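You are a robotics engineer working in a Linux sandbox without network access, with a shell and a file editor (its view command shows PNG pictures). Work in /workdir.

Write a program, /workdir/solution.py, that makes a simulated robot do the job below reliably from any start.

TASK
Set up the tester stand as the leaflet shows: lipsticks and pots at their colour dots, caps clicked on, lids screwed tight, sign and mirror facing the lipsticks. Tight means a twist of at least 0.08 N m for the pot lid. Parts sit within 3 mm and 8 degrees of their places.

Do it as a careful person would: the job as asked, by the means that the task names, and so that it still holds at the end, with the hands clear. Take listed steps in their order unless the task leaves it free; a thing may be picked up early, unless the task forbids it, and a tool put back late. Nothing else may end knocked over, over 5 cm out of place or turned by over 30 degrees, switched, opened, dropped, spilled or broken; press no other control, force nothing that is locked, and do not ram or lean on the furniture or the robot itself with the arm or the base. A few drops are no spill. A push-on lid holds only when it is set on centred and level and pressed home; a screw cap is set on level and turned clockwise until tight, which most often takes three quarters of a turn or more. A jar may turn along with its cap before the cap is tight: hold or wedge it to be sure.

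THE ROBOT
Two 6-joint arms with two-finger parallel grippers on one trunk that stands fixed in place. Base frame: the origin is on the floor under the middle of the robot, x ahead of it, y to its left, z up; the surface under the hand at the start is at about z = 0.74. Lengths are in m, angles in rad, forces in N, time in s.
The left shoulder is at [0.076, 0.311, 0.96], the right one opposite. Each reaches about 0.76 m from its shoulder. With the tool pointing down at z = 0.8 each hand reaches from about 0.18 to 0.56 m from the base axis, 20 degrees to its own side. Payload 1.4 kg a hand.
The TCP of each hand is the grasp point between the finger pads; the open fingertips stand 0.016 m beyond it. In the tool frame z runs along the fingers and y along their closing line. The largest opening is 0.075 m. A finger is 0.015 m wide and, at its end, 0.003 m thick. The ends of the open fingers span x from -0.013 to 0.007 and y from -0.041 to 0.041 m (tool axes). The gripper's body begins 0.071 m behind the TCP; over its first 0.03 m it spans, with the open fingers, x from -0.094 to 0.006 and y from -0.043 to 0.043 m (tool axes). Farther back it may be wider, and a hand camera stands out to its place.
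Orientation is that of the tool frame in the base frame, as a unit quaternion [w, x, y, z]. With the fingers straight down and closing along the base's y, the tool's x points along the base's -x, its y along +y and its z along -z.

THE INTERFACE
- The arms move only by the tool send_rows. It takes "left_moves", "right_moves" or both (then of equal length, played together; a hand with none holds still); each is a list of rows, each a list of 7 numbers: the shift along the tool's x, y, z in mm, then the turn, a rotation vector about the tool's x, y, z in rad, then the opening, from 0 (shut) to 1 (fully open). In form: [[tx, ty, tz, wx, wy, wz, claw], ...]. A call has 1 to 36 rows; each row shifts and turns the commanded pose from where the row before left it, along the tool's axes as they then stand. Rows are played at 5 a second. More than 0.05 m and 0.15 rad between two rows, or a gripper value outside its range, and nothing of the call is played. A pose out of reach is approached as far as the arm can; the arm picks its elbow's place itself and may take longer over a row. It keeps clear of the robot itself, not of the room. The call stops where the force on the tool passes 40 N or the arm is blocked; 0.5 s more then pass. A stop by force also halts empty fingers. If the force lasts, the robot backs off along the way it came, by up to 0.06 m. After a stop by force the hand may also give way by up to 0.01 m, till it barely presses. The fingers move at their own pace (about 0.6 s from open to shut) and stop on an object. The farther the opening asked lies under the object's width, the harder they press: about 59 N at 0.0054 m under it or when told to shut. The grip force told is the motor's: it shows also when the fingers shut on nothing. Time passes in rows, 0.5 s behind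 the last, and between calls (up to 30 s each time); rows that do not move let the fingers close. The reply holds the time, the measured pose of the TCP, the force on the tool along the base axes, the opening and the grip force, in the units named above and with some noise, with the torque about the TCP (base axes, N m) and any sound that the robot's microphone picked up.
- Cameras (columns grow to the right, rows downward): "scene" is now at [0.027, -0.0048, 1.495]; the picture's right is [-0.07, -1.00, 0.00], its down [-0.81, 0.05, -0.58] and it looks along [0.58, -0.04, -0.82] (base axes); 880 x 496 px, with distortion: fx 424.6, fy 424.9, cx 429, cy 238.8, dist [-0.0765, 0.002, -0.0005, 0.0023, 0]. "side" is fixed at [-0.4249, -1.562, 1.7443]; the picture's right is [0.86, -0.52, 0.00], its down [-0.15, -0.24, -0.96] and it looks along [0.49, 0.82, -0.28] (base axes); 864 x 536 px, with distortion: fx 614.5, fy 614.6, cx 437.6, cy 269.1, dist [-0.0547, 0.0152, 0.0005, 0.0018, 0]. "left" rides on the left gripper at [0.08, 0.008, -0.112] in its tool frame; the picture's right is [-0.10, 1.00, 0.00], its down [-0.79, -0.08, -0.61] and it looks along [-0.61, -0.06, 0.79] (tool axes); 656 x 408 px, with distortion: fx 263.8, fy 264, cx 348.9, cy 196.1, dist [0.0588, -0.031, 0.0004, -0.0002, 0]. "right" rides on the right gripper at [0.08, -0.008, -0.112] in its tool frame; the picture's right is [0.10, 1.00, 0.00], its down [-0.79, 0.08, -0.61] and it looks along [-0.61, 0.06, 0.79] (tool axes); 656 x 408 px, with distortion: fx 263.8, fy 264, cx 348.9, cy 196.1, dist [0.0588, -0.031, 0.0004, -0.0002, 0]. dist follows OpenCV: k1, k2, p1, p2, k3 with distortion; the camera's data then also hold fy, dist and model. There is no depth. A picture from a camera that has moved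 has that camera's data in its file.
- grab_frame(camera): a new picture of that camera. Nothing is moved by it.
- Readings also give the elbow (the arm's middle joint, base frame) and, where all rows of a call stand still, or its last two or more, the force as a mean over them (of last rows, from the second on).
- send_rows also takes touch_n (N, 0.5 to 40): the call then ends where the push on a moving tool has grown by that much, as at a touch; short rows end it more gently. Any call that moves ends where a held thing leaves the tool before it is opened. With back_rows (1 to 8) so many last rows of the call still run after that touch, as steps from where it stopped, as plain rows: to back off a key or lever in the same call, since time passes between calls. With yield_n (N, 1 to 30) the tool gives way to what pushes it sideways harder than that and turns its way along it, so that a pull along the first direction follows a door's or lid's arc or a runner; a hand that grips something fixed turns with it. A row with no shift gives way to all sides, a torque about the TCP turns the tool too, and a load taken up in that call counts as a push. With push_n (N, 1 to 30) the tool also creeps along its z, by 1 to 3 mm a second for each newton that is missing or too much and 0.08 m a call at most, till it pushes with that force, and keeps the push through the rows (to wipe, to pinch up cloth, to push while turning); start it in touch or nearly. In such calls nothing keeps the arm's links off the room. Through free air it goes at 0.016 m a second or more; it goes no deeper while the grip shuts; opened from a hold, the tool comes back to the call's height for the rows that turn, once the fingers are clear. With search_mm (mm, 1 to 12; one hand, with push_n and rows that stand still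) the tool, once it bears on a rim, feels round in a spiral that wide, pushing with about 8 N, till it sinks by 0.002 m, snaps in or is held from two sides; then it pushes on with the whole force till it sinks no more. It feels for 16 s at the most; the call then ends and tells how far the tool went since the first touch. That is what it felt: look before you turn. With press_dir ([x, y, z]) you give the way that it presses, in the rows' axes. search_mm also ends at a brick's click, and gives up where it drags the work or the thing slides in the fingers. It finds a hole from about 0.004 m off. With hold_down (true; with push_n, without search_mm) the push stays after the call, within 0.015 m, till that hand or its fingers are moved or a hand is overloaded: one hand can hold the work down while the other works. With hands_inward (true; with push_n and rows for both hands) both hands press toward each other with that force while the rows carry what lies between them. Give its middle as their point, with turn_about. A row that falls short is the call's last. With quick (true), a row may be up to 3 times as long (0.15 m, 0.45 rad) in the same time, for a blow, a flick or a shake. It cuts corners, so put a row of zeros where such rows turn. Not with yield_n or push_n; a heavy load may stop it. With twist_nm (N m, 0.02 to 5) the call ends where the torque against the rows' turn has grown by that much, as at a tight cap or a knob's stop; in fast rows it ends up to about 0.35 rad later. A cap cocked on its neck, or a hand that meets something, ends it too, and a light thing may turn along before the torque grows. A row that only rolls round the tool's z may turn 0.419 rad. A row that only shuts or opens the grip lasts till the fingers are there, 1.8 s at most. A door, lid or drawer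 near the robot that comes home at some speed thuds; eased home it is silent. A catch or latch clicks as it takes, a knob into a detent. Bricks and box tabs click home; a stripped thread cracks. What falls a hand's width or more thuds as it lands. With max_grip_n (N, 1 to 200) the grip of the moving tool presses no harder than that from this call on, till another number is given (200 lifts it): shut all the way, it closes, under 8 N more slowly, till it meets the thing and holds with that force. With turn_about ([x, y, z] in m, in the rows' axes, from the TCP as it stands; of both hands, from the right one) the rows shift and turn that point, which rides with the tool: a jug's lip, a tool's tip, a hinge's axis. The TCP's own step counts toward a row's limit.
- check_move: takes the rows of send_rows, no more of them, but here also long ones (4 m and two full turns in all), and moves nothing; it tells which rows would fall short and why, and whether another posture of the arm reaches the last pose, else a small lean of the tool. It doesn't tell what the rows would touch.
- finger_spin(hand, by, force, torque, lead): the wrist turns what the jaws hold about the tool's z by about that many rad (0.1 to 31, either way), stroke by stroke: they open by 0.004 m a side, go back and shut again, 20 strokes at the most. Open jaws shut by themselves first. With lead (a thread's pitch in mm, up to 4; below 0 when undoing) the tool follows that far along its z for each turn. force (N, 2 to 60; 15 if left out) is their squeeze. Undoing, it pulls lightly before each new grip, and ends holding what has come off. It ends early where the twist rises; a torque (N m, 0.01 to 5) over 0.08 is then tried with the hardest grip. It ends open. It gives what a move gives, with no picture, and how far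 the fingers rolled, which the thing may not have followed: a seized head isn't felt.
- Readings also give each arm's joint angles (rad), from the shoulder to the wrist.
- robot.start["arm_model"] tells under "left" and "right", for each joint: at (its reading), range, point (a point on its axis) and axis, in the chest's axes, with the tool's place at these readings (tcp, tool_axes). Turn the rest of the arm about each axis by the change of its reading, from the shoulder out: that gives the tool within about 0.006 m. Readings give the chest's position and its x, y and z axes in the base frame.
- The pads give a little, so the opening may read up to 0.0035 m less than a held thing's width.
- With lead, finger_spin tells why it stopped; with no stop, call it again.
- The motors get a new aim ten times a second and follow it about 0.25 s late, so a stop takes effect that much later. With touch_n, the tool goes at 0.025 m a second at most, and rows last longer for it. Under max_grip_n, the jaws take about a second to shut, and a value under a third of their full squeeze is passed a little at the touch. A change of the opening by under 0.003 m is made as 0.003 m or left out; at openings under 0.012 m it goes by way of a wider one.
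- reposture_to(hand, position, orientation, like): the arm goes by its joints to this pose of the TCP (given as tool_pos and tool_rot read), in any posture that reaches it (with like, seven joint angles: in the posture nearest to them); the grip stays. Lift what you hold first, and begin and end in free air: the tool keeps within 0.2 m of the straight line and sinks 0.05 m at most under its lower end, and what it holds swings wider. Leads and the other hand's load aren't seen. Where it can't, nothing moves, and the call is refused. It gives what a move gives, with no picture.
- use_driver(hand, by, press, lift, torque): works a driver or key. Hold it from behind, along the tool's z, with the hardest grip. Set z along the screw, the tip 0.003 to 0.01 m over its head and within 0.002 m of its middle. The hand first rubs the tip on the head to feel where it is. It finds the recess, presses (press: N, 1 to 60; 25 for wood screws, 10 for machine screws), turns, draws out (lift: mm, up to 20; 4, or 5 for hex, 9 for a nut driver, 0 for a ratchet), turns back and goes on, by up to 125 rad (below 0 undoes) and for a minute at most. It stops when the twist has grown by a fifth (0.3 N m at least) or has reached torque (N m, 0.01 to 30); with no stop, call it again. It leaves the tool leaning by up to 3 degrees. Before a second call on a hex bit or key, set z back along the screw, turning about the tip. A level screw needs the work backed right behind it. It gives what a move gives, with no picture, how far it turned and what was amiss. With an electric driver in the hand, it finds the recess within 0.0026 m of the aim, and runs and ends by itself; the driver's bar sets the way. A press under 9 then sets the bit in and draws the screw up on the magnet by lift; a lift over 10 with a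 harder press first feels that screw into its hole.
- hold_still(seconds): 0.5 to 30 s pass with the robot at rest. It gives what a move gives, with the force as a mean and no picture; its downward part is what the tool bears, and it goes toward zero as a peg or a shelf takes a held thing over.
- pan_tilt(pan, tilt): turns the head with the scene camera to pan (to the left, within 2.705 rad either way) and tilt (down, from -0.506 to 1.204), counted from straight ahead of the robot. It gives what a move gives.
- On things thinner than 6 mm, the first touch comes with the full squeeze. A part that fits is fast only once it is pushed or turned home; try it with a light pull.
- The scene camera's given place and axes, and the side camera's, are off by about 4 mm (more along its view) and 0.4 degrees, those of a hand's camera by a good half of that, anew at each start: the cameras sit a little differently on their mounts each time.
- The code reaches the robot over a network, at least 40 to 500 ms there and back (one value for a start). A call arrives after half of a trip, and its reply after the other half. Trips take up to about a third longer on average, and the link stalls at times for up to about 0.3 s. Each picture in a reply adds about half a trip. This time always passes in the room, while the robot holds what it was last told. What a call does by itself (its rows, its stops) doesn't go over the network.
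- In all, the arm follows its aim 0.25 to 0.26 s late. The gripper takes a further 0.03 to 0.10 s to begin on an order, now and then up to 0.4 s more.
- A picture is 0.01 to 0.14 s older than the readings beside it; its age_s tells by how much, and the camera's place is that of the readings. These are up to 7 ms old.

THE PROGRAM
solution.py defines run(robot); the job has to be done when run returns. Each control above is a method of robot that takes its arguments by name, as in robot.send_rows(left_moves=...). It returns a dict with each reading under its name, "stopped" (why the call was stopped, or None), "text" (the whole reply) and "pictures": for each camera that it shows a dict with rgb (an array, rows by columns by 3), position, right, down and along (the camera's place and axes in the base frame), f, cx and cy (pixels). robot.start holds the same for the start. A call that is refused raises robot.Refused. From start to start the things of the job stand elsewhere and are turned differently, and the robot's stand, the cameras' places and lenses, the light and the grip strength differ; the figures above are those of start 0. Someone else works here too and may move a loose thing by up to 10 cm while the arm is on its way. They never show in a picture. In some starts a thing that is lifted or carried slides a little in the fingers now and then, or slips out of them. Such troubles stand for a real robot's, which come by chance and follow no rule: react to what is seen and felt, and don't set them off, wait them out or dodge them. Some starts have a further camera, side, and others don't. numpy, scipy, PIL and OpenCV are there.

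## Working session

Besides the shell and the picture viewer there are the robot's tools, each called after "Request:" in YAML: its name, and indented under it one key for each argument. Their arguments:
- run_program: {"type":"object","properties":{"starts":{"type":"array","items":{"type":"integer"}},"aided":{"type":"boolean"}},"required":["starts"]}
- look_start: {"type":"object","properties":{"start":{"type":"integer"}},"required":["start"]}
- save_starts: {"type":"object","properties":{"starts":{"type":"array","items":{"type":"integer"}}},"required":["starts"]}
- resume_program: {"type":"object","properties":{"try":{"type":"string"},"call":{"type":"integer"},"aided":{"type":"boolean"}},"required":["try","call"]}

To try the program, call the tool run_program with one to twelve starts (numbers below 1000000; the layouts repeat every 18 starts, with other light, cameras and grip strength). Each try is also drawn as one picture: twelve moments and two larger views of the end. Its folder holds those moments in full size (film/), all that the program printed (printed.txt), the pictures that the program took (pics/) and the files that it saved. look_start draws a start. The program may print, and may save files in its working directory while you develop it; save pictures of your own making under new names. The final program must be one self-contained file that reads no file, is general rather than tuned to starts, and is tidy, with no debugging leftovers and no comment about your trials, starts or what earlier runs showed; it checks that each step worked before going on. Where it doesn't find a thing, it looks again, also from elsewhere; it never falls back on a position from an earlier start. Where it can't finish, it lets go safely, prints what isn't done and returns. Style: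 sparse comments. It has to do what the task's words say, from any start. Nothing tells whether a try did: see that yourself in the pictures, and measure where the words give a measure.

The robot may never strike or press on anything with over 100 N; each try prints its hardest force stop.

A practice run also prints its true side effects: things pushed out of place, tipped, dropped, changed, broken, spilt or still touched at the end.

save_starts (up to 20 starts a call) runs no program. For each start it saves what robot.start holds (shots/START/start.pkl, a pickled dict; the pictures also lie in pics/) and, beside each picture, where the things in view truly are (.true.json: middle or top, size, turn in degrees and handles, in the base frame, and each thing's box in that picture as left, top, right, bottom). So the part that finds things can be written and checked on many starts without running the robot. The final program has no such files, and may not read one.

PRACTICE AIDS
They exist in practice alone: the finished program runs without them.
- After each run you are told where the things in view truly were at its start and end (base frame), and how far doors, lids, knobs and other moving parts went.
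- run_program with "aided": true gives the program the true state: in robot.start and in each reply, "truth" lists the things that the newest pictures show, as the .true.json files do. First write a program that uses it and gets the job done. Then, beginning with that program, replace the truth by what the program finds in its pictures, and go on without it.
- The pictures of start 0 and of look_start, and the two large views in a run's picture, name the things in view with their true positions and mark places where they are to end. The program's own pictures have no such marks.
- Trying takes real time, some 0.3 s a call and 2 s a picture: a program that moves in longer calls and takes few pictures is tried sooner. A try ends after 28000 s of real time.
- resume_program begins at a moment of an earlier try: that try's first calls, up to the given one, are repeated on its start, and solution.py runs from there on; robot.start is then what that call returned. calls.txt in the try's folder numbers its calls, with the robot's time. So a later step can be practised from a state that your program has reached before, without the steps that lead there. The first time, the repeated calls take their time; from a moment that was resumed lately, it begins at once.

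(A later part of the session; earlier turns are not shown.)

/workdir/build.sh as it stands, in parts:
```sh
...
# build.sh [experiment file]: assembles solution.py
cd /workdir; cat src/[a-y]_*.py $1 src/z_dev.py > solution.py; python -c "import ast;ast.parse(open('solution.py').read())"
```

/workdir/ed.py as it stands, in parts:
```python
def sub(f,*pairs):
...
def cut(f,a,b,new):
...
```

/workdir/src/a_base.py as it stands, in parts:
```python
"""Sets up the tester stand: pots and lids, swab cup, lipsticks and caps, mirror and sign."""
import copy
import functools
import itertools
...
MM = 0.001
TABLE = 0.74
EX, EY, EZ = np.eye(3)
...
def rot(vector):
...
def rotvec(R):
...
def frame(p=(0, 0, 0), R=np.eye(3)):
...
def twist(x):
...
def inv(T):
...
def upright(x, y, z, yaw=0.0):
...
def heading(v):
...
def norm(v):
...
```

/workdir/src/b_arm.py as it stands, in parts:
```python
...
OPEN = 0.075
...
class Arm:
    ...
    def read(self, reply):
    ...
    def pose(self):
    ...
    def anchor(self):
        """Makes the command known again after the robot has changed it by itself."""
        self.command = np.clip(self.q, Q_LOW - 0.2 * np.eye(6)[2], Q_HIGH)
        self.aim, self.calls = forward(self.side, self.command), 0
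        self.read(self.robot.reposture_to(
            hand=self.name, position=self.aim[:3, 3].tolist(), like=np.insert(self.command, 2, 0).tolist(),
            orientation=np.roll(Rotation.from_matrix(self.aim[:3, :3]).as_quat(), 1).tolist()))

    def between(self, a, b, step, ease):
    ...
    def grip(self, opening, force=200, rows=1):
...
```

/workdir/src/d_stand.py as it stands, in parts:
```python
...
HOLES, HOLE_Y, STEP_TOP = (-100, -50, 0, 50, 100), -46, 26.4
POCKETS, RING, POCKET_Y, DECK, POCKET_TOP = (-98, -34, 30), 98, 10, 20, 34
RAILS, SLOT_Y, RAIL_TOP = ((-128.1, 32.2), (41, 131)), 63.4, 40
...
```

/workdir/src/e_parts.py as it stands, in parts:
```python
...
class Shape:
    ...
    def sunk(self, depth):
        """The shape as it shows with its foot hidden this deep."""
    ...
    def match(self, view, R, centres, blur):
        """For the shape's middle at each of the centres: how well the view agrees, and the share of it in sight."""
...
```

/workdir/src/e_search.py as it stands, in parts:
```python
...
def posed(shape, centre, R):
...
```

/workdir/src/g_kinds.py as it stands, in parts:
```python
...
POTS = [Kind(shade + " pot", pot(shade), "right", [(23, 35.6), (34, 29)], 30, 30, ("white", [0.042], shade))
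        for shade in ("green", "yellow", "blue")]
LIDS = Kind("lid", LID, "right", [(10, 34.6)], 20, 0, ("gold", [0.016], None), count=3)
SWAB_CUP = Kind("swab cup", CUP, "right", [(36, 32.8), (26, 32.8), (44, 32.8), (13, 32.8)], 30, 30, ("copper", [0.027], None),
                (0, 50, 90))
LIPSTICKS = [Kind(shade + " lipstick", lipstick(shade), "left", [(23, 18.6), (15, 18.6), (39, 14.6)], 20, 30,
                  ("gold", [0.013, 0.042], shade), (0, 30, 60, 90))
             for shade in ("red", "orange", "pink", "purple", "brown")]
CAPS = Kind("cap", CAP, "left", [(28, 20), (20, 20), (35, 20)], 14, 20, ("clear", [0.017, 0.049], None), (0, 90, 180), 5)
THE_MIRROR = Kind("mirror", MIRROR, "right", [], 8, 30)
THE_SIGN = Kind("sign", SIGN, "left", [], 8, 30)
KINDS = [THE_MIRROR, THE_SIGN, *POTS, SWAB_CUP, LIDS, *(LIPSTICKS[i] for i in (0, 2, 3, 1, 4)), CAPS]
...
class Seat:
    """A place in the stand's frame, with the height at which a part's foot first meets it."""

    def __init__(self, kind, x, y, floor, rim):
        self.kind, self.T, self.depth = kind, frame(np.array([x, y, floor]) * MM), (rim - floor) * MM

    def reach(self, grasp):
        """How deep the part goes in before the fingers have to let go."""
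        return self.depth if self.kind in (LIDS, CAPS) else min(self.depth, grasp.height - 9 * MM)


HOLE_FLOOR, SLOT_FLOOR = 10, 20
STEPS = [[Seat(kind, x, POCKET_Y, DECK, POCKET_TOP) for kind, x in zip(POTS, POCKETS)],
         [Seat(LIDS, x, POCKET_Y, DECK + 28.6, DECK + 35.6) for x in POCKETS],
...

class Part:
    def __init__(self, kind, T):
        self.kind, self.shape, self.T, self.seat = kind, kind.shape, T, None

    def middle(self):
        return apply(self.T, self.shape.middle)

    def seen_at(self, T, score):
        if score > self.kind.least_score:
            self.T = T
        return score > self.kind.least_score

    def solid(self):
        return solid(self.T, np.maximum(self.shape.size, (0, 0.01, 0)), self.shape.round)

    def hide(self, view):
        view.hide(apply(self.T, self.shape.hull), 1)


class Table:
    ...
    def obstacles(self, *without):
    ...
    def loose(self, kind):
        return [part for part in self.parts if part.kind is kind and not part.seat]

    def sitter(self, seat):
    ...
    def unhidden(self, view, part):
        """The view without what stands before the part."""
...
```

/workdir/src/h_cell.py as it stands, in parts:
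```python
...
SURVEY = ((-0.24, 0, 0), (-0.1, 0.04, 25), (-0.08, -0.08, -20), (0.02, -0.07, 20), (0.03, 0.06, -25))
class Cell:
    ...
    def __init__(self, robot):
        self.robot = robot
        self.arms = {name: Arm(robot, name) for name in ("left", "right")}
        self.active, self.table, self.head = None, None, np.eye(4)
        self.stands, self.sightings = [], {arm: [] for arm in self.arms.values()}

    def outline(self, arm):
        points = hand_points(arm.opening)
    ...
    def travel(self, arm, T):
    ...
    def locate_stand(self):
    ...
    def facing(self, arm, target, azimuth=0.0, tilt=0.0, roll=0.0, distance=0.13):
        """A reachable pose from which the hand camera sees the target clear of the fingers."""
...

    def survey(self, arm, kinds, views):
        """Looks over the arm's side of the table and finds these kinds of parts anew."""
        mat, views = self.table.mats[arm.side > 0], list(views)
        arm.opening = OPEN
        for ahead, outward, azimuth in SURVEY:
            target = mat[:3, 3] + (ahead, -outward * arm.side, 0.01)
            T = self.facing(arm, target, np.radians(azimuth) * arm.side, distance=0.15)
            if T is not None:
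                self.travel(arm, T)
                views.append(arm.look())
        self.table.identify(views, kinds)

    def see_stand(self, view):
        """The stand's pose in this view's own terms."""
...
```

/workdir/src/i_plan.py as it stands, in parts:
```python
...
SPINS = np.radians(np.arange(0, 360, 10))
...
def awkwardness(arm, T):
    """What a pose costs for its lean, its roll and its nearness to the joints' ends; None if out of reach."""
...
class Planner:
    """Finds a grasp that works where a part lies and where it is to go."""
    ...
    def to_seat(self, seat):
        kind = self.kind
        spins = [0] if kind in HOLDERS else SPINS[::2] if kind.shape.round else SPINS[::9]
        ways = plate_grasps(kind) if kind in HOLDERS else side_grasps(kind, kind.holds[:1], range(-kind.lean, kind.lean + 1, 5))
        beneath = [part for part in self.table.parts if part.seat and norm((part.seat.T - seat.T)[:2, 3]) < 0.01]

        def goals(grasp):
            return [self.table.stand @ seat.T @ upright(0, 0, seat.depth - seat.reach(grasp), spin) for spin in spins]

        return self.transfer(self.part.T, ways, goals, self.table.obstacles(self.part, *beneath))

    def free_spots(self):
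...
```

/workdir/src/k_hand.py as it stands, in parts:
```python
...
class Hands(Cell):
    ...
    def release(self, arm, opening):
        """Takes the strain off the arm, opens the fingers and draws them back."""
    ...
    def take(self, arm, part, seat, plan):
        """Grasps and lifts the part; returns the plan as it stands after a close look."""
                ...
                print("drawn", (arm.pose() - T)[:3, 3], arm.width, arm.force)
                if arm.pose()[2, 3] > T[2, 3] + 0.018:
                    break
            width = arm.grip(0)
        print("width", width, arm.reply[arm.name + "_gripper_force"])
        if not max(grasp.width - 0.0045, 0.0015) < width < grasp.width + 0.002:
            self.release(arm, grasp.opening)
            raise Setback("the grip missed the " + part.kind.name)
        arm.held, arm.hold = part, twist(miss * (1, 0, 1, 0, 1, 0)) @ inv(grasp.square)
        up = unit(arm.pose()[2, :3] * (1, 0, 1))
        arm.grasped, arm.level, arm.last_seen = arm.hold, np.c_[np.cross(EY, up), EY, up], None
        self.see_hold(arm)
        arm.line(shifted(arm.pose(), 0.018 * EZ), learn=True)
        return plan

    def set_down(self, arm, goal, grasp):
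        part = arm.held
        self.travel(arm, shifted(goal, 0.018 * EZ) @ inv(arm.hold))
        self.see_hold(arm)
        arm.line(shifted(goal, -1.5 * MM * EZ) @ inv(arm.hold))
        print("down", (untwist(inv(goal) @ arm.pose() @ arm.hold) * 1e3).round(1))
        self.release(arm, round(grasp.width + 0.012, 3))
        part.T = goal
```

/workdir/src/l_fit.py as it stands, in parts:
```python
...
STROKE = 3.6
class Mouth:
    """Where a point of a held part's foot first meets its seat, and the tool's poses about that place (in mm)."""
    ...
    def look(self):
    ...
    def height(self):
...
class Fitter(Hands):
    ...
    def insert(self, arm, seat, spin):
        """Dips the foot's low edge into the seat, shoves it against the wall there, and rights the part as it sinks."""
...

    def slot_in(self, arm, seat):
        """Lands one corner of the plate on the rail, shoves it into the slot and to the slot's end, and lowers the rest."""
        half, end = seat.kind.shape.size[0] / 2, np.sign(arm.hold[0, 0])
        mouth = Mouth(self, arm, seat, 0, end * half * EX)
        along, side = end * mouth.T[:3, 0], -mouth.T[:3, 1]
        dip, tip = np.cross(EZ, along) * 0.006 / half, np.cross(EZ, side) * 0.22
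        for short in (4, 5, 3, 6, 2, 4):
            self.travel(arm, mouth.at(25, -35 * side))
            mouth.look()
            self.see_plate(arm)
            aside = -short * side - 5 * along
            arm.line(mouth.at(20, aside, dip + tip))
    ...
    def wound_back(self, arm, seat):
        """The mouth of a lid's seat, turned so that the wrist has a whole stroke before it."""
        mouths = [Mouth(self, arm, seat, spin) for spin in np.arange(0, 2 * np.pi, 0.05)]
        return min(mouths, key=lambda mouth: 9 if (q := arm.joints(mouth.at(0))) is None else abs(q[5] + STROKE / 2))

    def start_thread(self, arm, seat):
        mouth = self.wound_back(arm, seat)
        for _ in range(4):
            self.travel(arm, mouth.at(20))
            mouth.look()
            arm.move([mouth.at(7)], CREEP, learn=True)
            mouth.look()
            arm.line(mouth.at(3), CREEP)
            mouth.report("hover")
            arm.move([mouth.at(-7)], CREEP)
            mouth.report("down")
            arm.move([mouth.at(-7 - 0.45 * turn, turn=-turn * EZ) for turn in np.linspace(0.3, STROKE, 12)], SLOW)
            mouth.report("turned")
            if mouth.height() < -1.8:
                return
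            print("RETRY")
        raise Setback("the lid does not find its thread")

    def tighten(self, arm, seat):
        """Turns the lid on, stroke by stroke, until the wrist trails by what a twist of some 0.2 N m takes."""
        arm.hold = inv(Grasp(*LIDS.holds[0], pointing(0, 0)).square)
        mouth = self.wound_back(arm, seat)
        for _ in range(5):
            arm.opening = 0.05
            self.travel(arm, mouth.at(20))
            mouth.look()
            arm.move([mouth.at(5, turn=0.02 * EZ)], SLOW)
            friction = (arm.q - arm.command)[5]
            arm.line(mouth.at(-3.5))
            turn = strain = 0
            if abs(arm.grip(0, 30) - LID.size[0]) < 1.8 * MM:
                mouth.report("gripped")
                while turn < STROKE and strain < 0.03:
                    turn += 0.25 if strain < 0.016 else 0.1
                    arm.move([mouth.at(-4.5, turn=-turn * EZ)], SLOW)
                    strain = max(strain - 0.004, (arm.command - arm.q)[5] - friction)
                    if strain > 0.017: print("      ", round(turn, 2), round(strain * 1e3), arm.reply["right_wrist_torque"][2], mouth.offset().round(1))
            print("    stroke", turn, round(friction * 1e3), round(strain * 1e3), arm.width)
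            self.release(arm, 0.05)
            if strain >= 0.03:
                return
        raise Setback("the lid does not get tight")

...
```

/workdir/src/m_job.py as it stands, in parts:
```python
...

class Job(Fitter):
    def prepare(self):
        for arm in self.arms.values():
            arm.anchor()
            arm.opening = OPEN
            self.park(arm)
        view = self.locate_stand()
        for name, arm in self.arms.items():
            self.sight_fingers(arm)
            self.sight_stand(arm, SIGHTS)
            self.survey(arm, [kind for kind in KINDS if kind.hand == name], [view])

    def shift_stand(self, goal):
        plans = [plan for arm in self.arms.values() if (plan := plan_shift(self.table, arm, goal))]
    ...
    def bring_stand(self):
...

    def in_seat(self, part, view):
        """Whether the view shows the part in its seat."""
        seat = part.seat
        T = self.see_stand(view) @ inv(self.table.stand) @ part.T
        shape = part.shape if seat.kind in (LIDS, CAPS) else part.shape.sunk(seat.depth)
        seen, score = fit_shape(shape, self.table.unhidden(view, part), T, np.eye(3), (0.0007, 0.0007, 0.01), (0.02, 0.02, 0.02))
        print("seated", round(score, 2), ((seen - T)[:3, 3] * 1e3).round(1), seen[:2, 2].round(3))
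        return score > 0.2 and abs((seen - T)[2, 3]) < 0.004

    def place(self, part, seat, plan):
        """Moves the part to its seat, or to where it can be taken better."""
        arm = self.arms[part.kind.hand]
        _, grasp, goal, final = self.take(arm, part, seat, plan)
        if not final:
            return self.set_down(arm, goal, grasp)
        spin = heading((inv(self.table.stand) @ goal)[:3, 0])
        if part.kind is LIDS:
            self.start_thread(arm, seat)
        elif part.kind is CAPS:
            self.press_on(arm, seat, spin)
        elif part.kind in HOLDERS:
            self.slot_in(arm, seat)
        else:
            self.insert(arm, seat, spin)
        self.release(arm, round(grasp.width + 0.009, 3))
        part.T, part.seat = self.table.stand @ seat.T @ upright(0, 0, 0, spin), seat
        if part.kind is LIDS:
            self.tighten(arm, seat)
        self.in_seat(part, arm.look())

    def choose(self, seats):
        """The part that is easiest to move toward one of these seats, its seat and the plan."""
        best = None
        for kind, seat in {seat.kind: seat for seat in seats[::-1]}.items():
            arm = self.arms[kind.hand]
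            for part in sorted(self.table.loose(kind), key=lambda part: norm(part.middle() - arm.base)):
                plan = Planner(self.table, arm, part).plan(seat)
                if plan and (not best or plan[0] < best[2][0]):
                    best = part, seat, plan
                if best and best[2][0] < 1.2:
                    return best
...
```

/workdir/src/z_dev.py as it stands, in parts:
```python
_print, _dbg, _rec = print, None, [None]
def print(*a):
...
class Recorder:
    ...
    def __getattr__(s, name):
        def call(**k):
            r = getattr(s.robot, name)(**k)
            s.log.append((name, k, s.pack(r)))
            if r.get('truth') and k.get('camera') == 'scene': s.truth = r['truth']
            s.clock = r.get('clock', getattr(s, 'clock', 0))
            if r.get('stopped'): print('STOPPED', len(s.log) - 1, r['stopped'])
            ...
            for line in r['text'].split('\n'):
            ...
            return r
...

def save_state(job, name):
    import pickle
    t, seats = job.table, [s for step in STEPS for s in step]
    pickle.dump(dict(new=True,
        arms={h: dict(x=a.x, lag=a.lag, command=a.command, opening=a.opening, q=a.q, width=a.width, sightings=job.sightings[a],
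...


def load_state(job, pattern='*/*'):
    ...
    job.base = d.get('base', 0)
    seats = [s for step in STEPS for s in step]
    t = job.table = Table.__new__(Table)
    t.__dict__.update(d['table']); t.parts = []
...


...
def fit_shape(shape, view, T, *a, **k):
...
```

View /workdir/v/a.png

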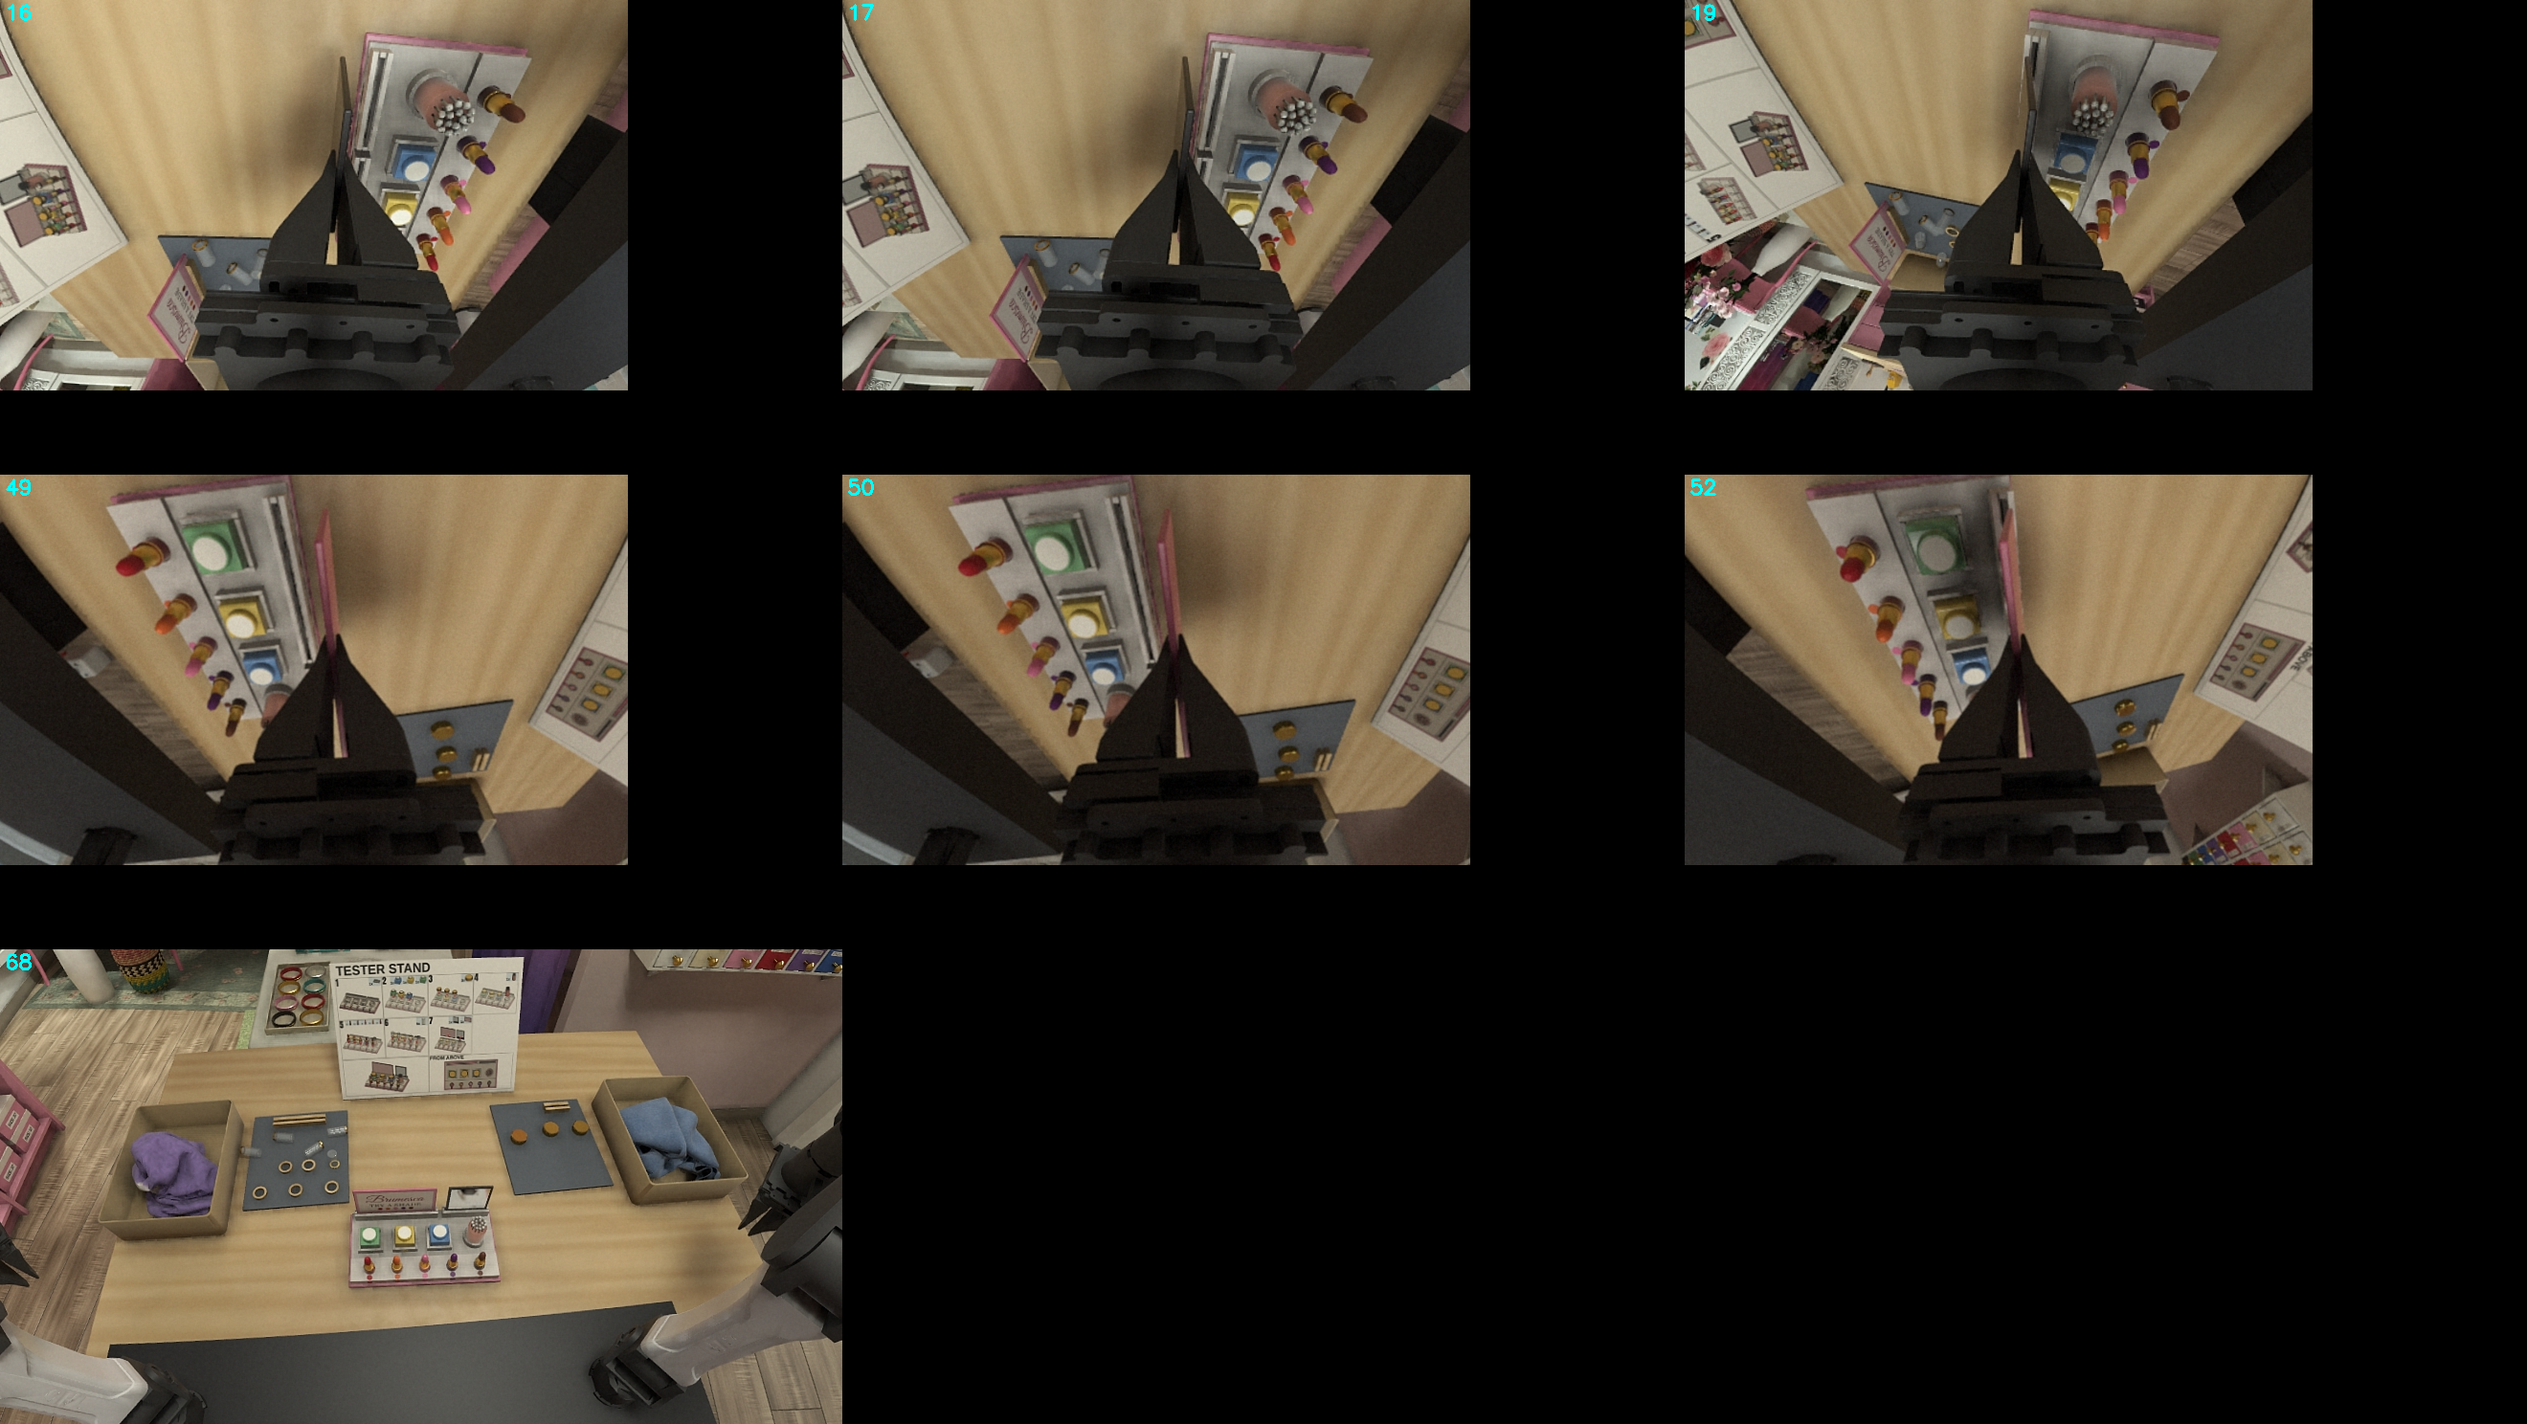

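```bash
cd /workdir; python - <<'E'
from ed import *
cut('m_job.py','    def in_seat',None,'''    def in_seat(self, part, view):
        """Whether the view shows the part in its seat."""
        seat = part.seat
        T = self.see_stand(view) @ inv(self.table.stand) @ part.T
        shape = part.shape if seat.beneath else part.shape.sunk(seat.depth)
        seen, score = fit_shape(shape, self.table.unhidden(view, part), T, np.eye(3), (0.0007, 0.0007, 0.01), (0.02, 0.02, 0.02))
        print("seated", part.kind.name, round(score, 2), ((seen - T)[:3, 3] * 1e3).round(1), seen[:2, 2].round(3))
        return score > 0.2 and abs((seen - T)[2, 3]) < 0.004

    def fit(self, arm, seat, spin):
        """Brings the held part into the seat; as long as it stays in the hand, a setback is tried again."""
        way = {LIDS: self.start_thread, CAPS: self.press_on, THE_SIGN: self.slot_in, THE_MIRROR: self.slot_in}
        for tries_left in (2, 1, 0):
            try:
                return way.get(seat.kind, self.insert)(arm, seat, spin)
            except Setback as setback:
                print("SETBACK in fit:", setback)
                if not tries_left or not self.holds_on(arm):
                    raise
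                self.locate_stand()

    def place(self, arm, part, seat, plan):
        """Moves the part to its seat, or to where it can be taken better."""
        _, grasp, goal, final = self.take(arm, part, seat, plan)
        if not final:
            return self.set_down(arm, goal)
        spin = heading((inv(self.table.stand) @ goal)[:3, 0])
        self.fit(arm, seat, spin)
        self.release(arm, round(grasp.width + 0.009, 3))
        part.T, part.seat = self.table.stand @ seat.T @ upright(0, 0, 0, spin), seat
        self.in_seat(part, arm.look())

    def bring(self, arm, part, seat, plan):
        for _ in range(4):
            print("=====", seat.kind.name, arm.name, "call", len(self.robot.log) - 1, self.robot.clock)
            self.place(arm, part, seat, plan)
            plan = not part.seat and Planner(self.table, arm, part).plan(seat)
            if not plan:
                break

    def choose(self, seats):
        """The arm, part, seat and plan of the easiest move toward one of these seats."""
        best = None
        for arm in sorted(self.arms.values(), key=lambda arm: arm.name != seats[0].kind.hand):
            for kind, seat in {seat.kind: seat for seat in seats[::-1]}.items():
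                for part in sorted(self.table.loose(kind), key=lambda part: norm(part.middle() - arm.base)):
                    plan = Planner(self.table, arm, part).plan(seat)
                    if plan and (not best or plan[0] < best[3][0]):
                        best = arm, part, seat, plan
                    if best and best[3][0] < 1.2:
                        return best
            if best:
                return best
        return None

    def look_again(self, kind):
        """Puts down what a hand still holds, and finds the stand and the loose parts on this kind's side anew."""
        places = [arm.held.middle() for arm in self.arms.values() if arm.held]
        for arm in self.arms.values():
            self.put_aside(arm)
        view = self.locate_stand()
        self.survey(self.arms[kind.hand], [other for other in KINDS if other.hand == kind.hand], [view], places)

    def make_room(self, kind):
        """Lets the mirror wait in the sign's slot if it hides or hems in a part."""
        mirror = self.table.loose(THE_MIRROR)
        if kind.hand == THE_MIRROR.hand and mirror and not self.table.sitter(STEPS[-1][0]) and (choice := self.choose([SPARE_SLOT])):
            self.bring(*choice)
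        self.look_again(kind)

    def fill(self, seats):
        """Fills the seats, looking again after a setback and where no part can be found or reached."""
        remedies, kind, unsure = [self.look_again, self.make_room], seats[0].kind, seats[0].kind is CAPS
        for _ in range(2 * len(seats) + 12):
            loose_lids = [seat for seat in seats if kind is LIDS and self.table.sitter(seat) and seat not in self.tight]
            wanted = [seat for seat in seats if not self.table.sitter(seat) and (not seat.beneath or self.table.sitter(seat.beneath))]
            if not wanted and not loose_lids:
                return
            try:
                if unsure:
                    self.look_again(kind)
                    unsure = False
                    mark(self)
                elif loose_lids:
                    self.tighten(self.arms[kind.hand], loose_lids[0])
                    self.tight.add(loose_lids[0])
                elif choice := self.choose(wanted):
                    self.bring(*choice)
                elif remedies:
                    print("NO CHOICE", [seat.kind.name for seat in wanted])
                    mark(self)
                    remedies.pop(0)(kind)
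                else:
                    return
            except Setback as setback:
                print("SETBACK", setback, "call", len(self.robot.log) - 1)
                unsure = True

    def undone(self):
        seats = [seat for step in STEPS for seat in step]
        if not self.table:
            return ["everything"]
        return ([seat.kind.name + " not in place" for seat in seats if not self.table.sitter(seat)]
                + ["lid not tight" for seat in seats if seat.kind is LIDS and self.table.sitter(seat) and seat not in self.tight])

    def clear_hands(self):
        for arm in self.arms.values():
            for action in (self.put_aside, self.park):
                try:
                    action(arm)
                except (Setback, self.robot.Refused) as trouble:
                    print("While clearing the hands:", trouble)


def run(robot):
    job = Job(robot)
    try:
        job.prepare()
        job.bring_stand()
        for seats in STEPS * 2:
            mark(job)
            job.fill(seats)
    except (Setback, robot.Refused) as trouble:
        print("Had to stop:", trouble)
    job.clear_hands()
    say("Not done: " + "; ".join(job.undone()) if job.undone() else "The tester stand is set up.")
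''')
sub('m_job.py','''class Job(Fitter):
''','''class Job(Fitter):
    def __init__(self, robot):
        super().__init__(robot)
        self.tight = set()

''')
sub('g_kinds.py','''    def __init__(self, kind, x, y, floor, rim):
        self.kind, self.T, self.depth = kind, frame(np.array([x, y, floor]) * MM), (rim - floor) * MM
''','''    def __init__(self, kind, x, y, floor, rim, beneath=None):
        self.kind, self.beneath = kind, beneath
        self.T, self.depth = frame(np.array([x, y, floor]) * MM), (rim - floor) * MM
''','''self.depth if self.kind in (LIDS, CAPS) else''','''self.depth if self.beneath else''',
'''        return [part for part in self.parts if part.kind is kind and not part.seat]''','''        return [part for part in self.parts if part.kind is kind and part.seat in (None, SPARE_SLOT)]''')
cut('g_kinds.py','STEPS = [[','\n\nclass Part','''POT_SEATS = [Seat(kind, x, POCKET_Y, DECK, POCKET_TOP) for kind, x in zip(POTS, POCKETS)]
LIPSTICK_SEATS = [Seat(kind, x, HOLE_Y, HOLE_FLOOR, STEP_TOP) for kind, x in zip(LIPSTICKS, HOLES)]
STEPS = [POT_SEATS,
         [Seat(LIDS, x, POCKET_Y, DECK + 28.6, DECK + 35.6, seat) for x, seat in zip(POCKETS, POT_SEATS)],
         [Seat(SWAB_CUP, RING, POCKET_Y, DECK, POCKET_TOP)],
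         LIPSTICK_SEATS,
         [Seat(CAPS, x, HOLE_Y, HOLE_FLOOR + 30, HOLE_FLOOR + 68, seat) for x, seat in zip(HOLES, LIPSTICK_SEATS)],
         [Seat(THE_MIRROR, 86, SLOT_Y, SLOT_FLOOR, RAIL_TOP)],
         [Seat(THE_SIGN, -48, SLOT_Y, SLOT_FLOOR, RAIL_TOP)]]
SPARE_SLOT = Seat(THE_MIRROR, -20, SLOT_Y, SLOT_FLOOR, RAIL_TOP)
''')
sub('i_plan.py','''        beneath = [part for part in self.table.parts if part.seat and norm((part.seat.T - seat.T)[:2, 3]) < 0.01]
''','''        beneath = seat.beneath and self.table.sitter(seat.beneath)
''','self.table.obstacles(self.part, *beneath)','self.table.obstacles(self.part, beneath)')
sub('k_hand.py','''        arm.held, arm.hold = part, twist(''','''        part.seat, arm.held, arm.hold = None, part, twist(''',
'''    def set_down(self, arm, goal, grasp):''','''    def holds_on(self, arm):
        return arm.held and arm.grip(0, arm.held.kind.squeeze) > 0.002

    def put_aside(self, arm):
        """Empties the hand; a part that it still holds is set down at a free spot, level as it is."""
        if self.holds_on(arm):
            part, R = arm.held, (arm.pose() @ arm.hold)[:3, :3]
            R = min((rot(np.cross(way, EZ)) @ R for way in (*R.T, *-R.T) if way[2] > 0.5), key=lambda level: norm(rotvec(level @ R.T)))
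            spot = Planner(self.table, arm, part).free_spots()[0]
            goals = [posed(part.shape, spot + part.shape.height(R) * EZ, rot(spin * EZ) @ R) for spin in SPINS]
            self.set_down(arm, min(goals, key=lambda goal: awkwardness(arm, goal @ inv(arm.hold)) or 9))
        arm.held = None

    def set_down(self, arm, goal):''','round(grasp.width + 0.012, 3))\n        part.T = goal','round(arm.width + 0.013, 3))\n        part.T = goal')
sub('h_cell.py','''    def survey(self, arm, kinds, views):
        """Looks over the arm's side of the table and finds these kinds of parts anew."""
        mat, views = self.table.mats[arm.side > 0], list(views)
        arm.opening = OPEN
        for ahead, outward, azimuth in SURVEY:
            target = mat[:3, 3] + (ahead, -outward * arm.side, 0.01)
            T = self.facing(arm, target, np.radians(azimuth) * arm.side, distance=0.15)
            if T is not None:
                self.travel(arm, T)
                views.append(arm.look())
''','''    def survey(self, arm, kinds, views, places=()):
        """Looks over the arm's side of the table, each time from elsewhere, and finds these kinds of parts anew."""
        mat, views, count = self.table.mats[arm.side > 0], list(views), next(self.surveys[arm])
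        sights = [(mat[:3, 3] + (ahead, -outward * arm.side, 0.01), azimuth) for ahead, outward, azimuth in SURVEY]
        sights += [(np.r_[place[:2], TABLE + 0.01], azimuth) for place in places for azimuth in (-20, 20)]
        arm.opening = OPEN
        for k, (target, azimuth) in enumerate(sights):
            roll = (0, 0.8, -0.8)[count % 3] * (-1) ** k
            T = self.facing(arm, target, np.radians(azimuth) * arm.side, roll=roll, distance=0.15)
            if T is not None:
                self.travel(arm, T)
                views.append(arm.look())
        keep_views(views)
''','''        self.stands, self.sightings = [], {arm: [] for arm in self.arms.values()}
''','''        self.stands, self.sightings = [], {arm: [] for arm in self.arms.values()}
        self.surveys = {arm: itertools.count() for arm in self.arms.values()}
''')
sub('l_fit.py','def start_thread(self, arm, seat):','def start_thread(self, arm, seat, spin):','def slot_in(self, arm, seat):','def slot_in(self, arm, seat, spin):',
'Mouth(self, arm, seat, 0, end * half * EX)','Mouth(self, arm, seat, spin, end * half * EX)',
'abs(q[5] + STROKE / 2)','abs(arm.side * q[5] + STROKE / 2)','friction = (arm.q - arm.command)[5]','friction = arm.side * (arm.q - arm.command)[5]',
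'(arm.command - arm.q)[5] - friction','arm.side * (arm.command - arm.q)[5] - friction','arm.reply["right_wrist_torque"]','arm.reply[arm.name + "_wrist_torque"]')
sub('b_arm.py','''        self.read(self.robot.reposture_to(
            hand=self.name, position=self.aim[:3, 3].tolist(), like=np.insert(self.command, 2, 0).tolist(),
            orientation=np.roll(Rotation.from_matrix(self.aim[:3, :3]).as_quat(), 1).tolist()))
''','''        with contextlib.suppress(self.robot.Refused):
            self.read(self.robot.reposture_to(
                hand=self.name, position=self.aim[:3, 3].tolist(), like=np.insert(self.command, 2, 0).tolist(),
                orientation=np.roll(Rotation.from_matrix(self.aim[:3, :3]).as_quat(), 1).tolist()))
''')
sub('a_base.py','import copy\n','import contextlib\nimport copy\n')
sub('z_dev.py','''            r = getattr(s.robot, name)(**k)
''','''            try: r = getattr(s.robot, name)(**k)
            except s.Refused as e:
                print('REFUSED', name, e); raise
''','''def save_state(job, name):
    import pickle
    t, seats = job.table, [s for step in STEPS for s in step]
    pickle.dump(dict(new=True,''','''def say(*a):
    print(*a); _print(*a)


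_marks = [None]


def mark(job):
    n = getattr(job, 'base', 0) + len(job.robot.log) - 1
    if n != _marks[0]:
        _marks[0] = n; save_state(job, 'c%04d' % n)


def keep_views(views):
    import pickle
    with open('views.pkl', 'ab') as f:
        pickle.dump((len(_rec[0].log) - 1, [{**{k: x for k, x in v.__dict__.items() if k not in ('rgb', 'free')}, 'png': cv2.imencode('.png', v.rgb)[1], 'free': cv2.imencode('.png', v.free)[1]} for v in views]), f)


def save_state(job, name):
    import pickle
    t, seats = job.table, [s for step in STEPS for s in step] + [SPARE_SLOT]
    pickle.dump(dict(new=True, tight=[seats.index(s) for s in job.tight],''','''    seats = [s for step in STEPS for s in step]
    t = job.table''','''    seats = [s for step in STEPS for s in step] + [SPARE_SLOT]
    job.tight = {seats[i] for i in d.get('tight', ())}
    t = job.table''')
E
cat > sm.py <<'E'
import sys,glob,re
keys=('SETBACK','RETRY','NO CHOICE','STOPPED','SHORT','SLID','REFUSED','Traceback','Error','Not done','set up','Had to','cpu','While','SOUND')
for d in sorted(glob.glob(f'/workdir/runs/{sys.argv[1]}*')):
    out=[];cur=''
    for l in open(d+'/dbg.txt'):
        l=l.strip()
        if l.startswith('====='):
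            w=l.split();cur=w[1][:4]+'@'+w[-2];out.append(cur)
        elif any(k in l for k in keys) and 'heard: snap' not in l: out.append('['+l[:90]+']')
        elif l.startswith('seated'):
            m=re.match(r'seated .* (-?[\d.]+) \[ *(\S+) +(\S+) +(\S+) *\] \[',l)
            if m and (float(m[1])<.25 or abs(float(m[4]))>3): out.append(f'<{m[1]},{m[4]}>')
    print(d.split('/')[-1],' '.join(out));print()
E
./build.sh
```

```text
(no output)
```

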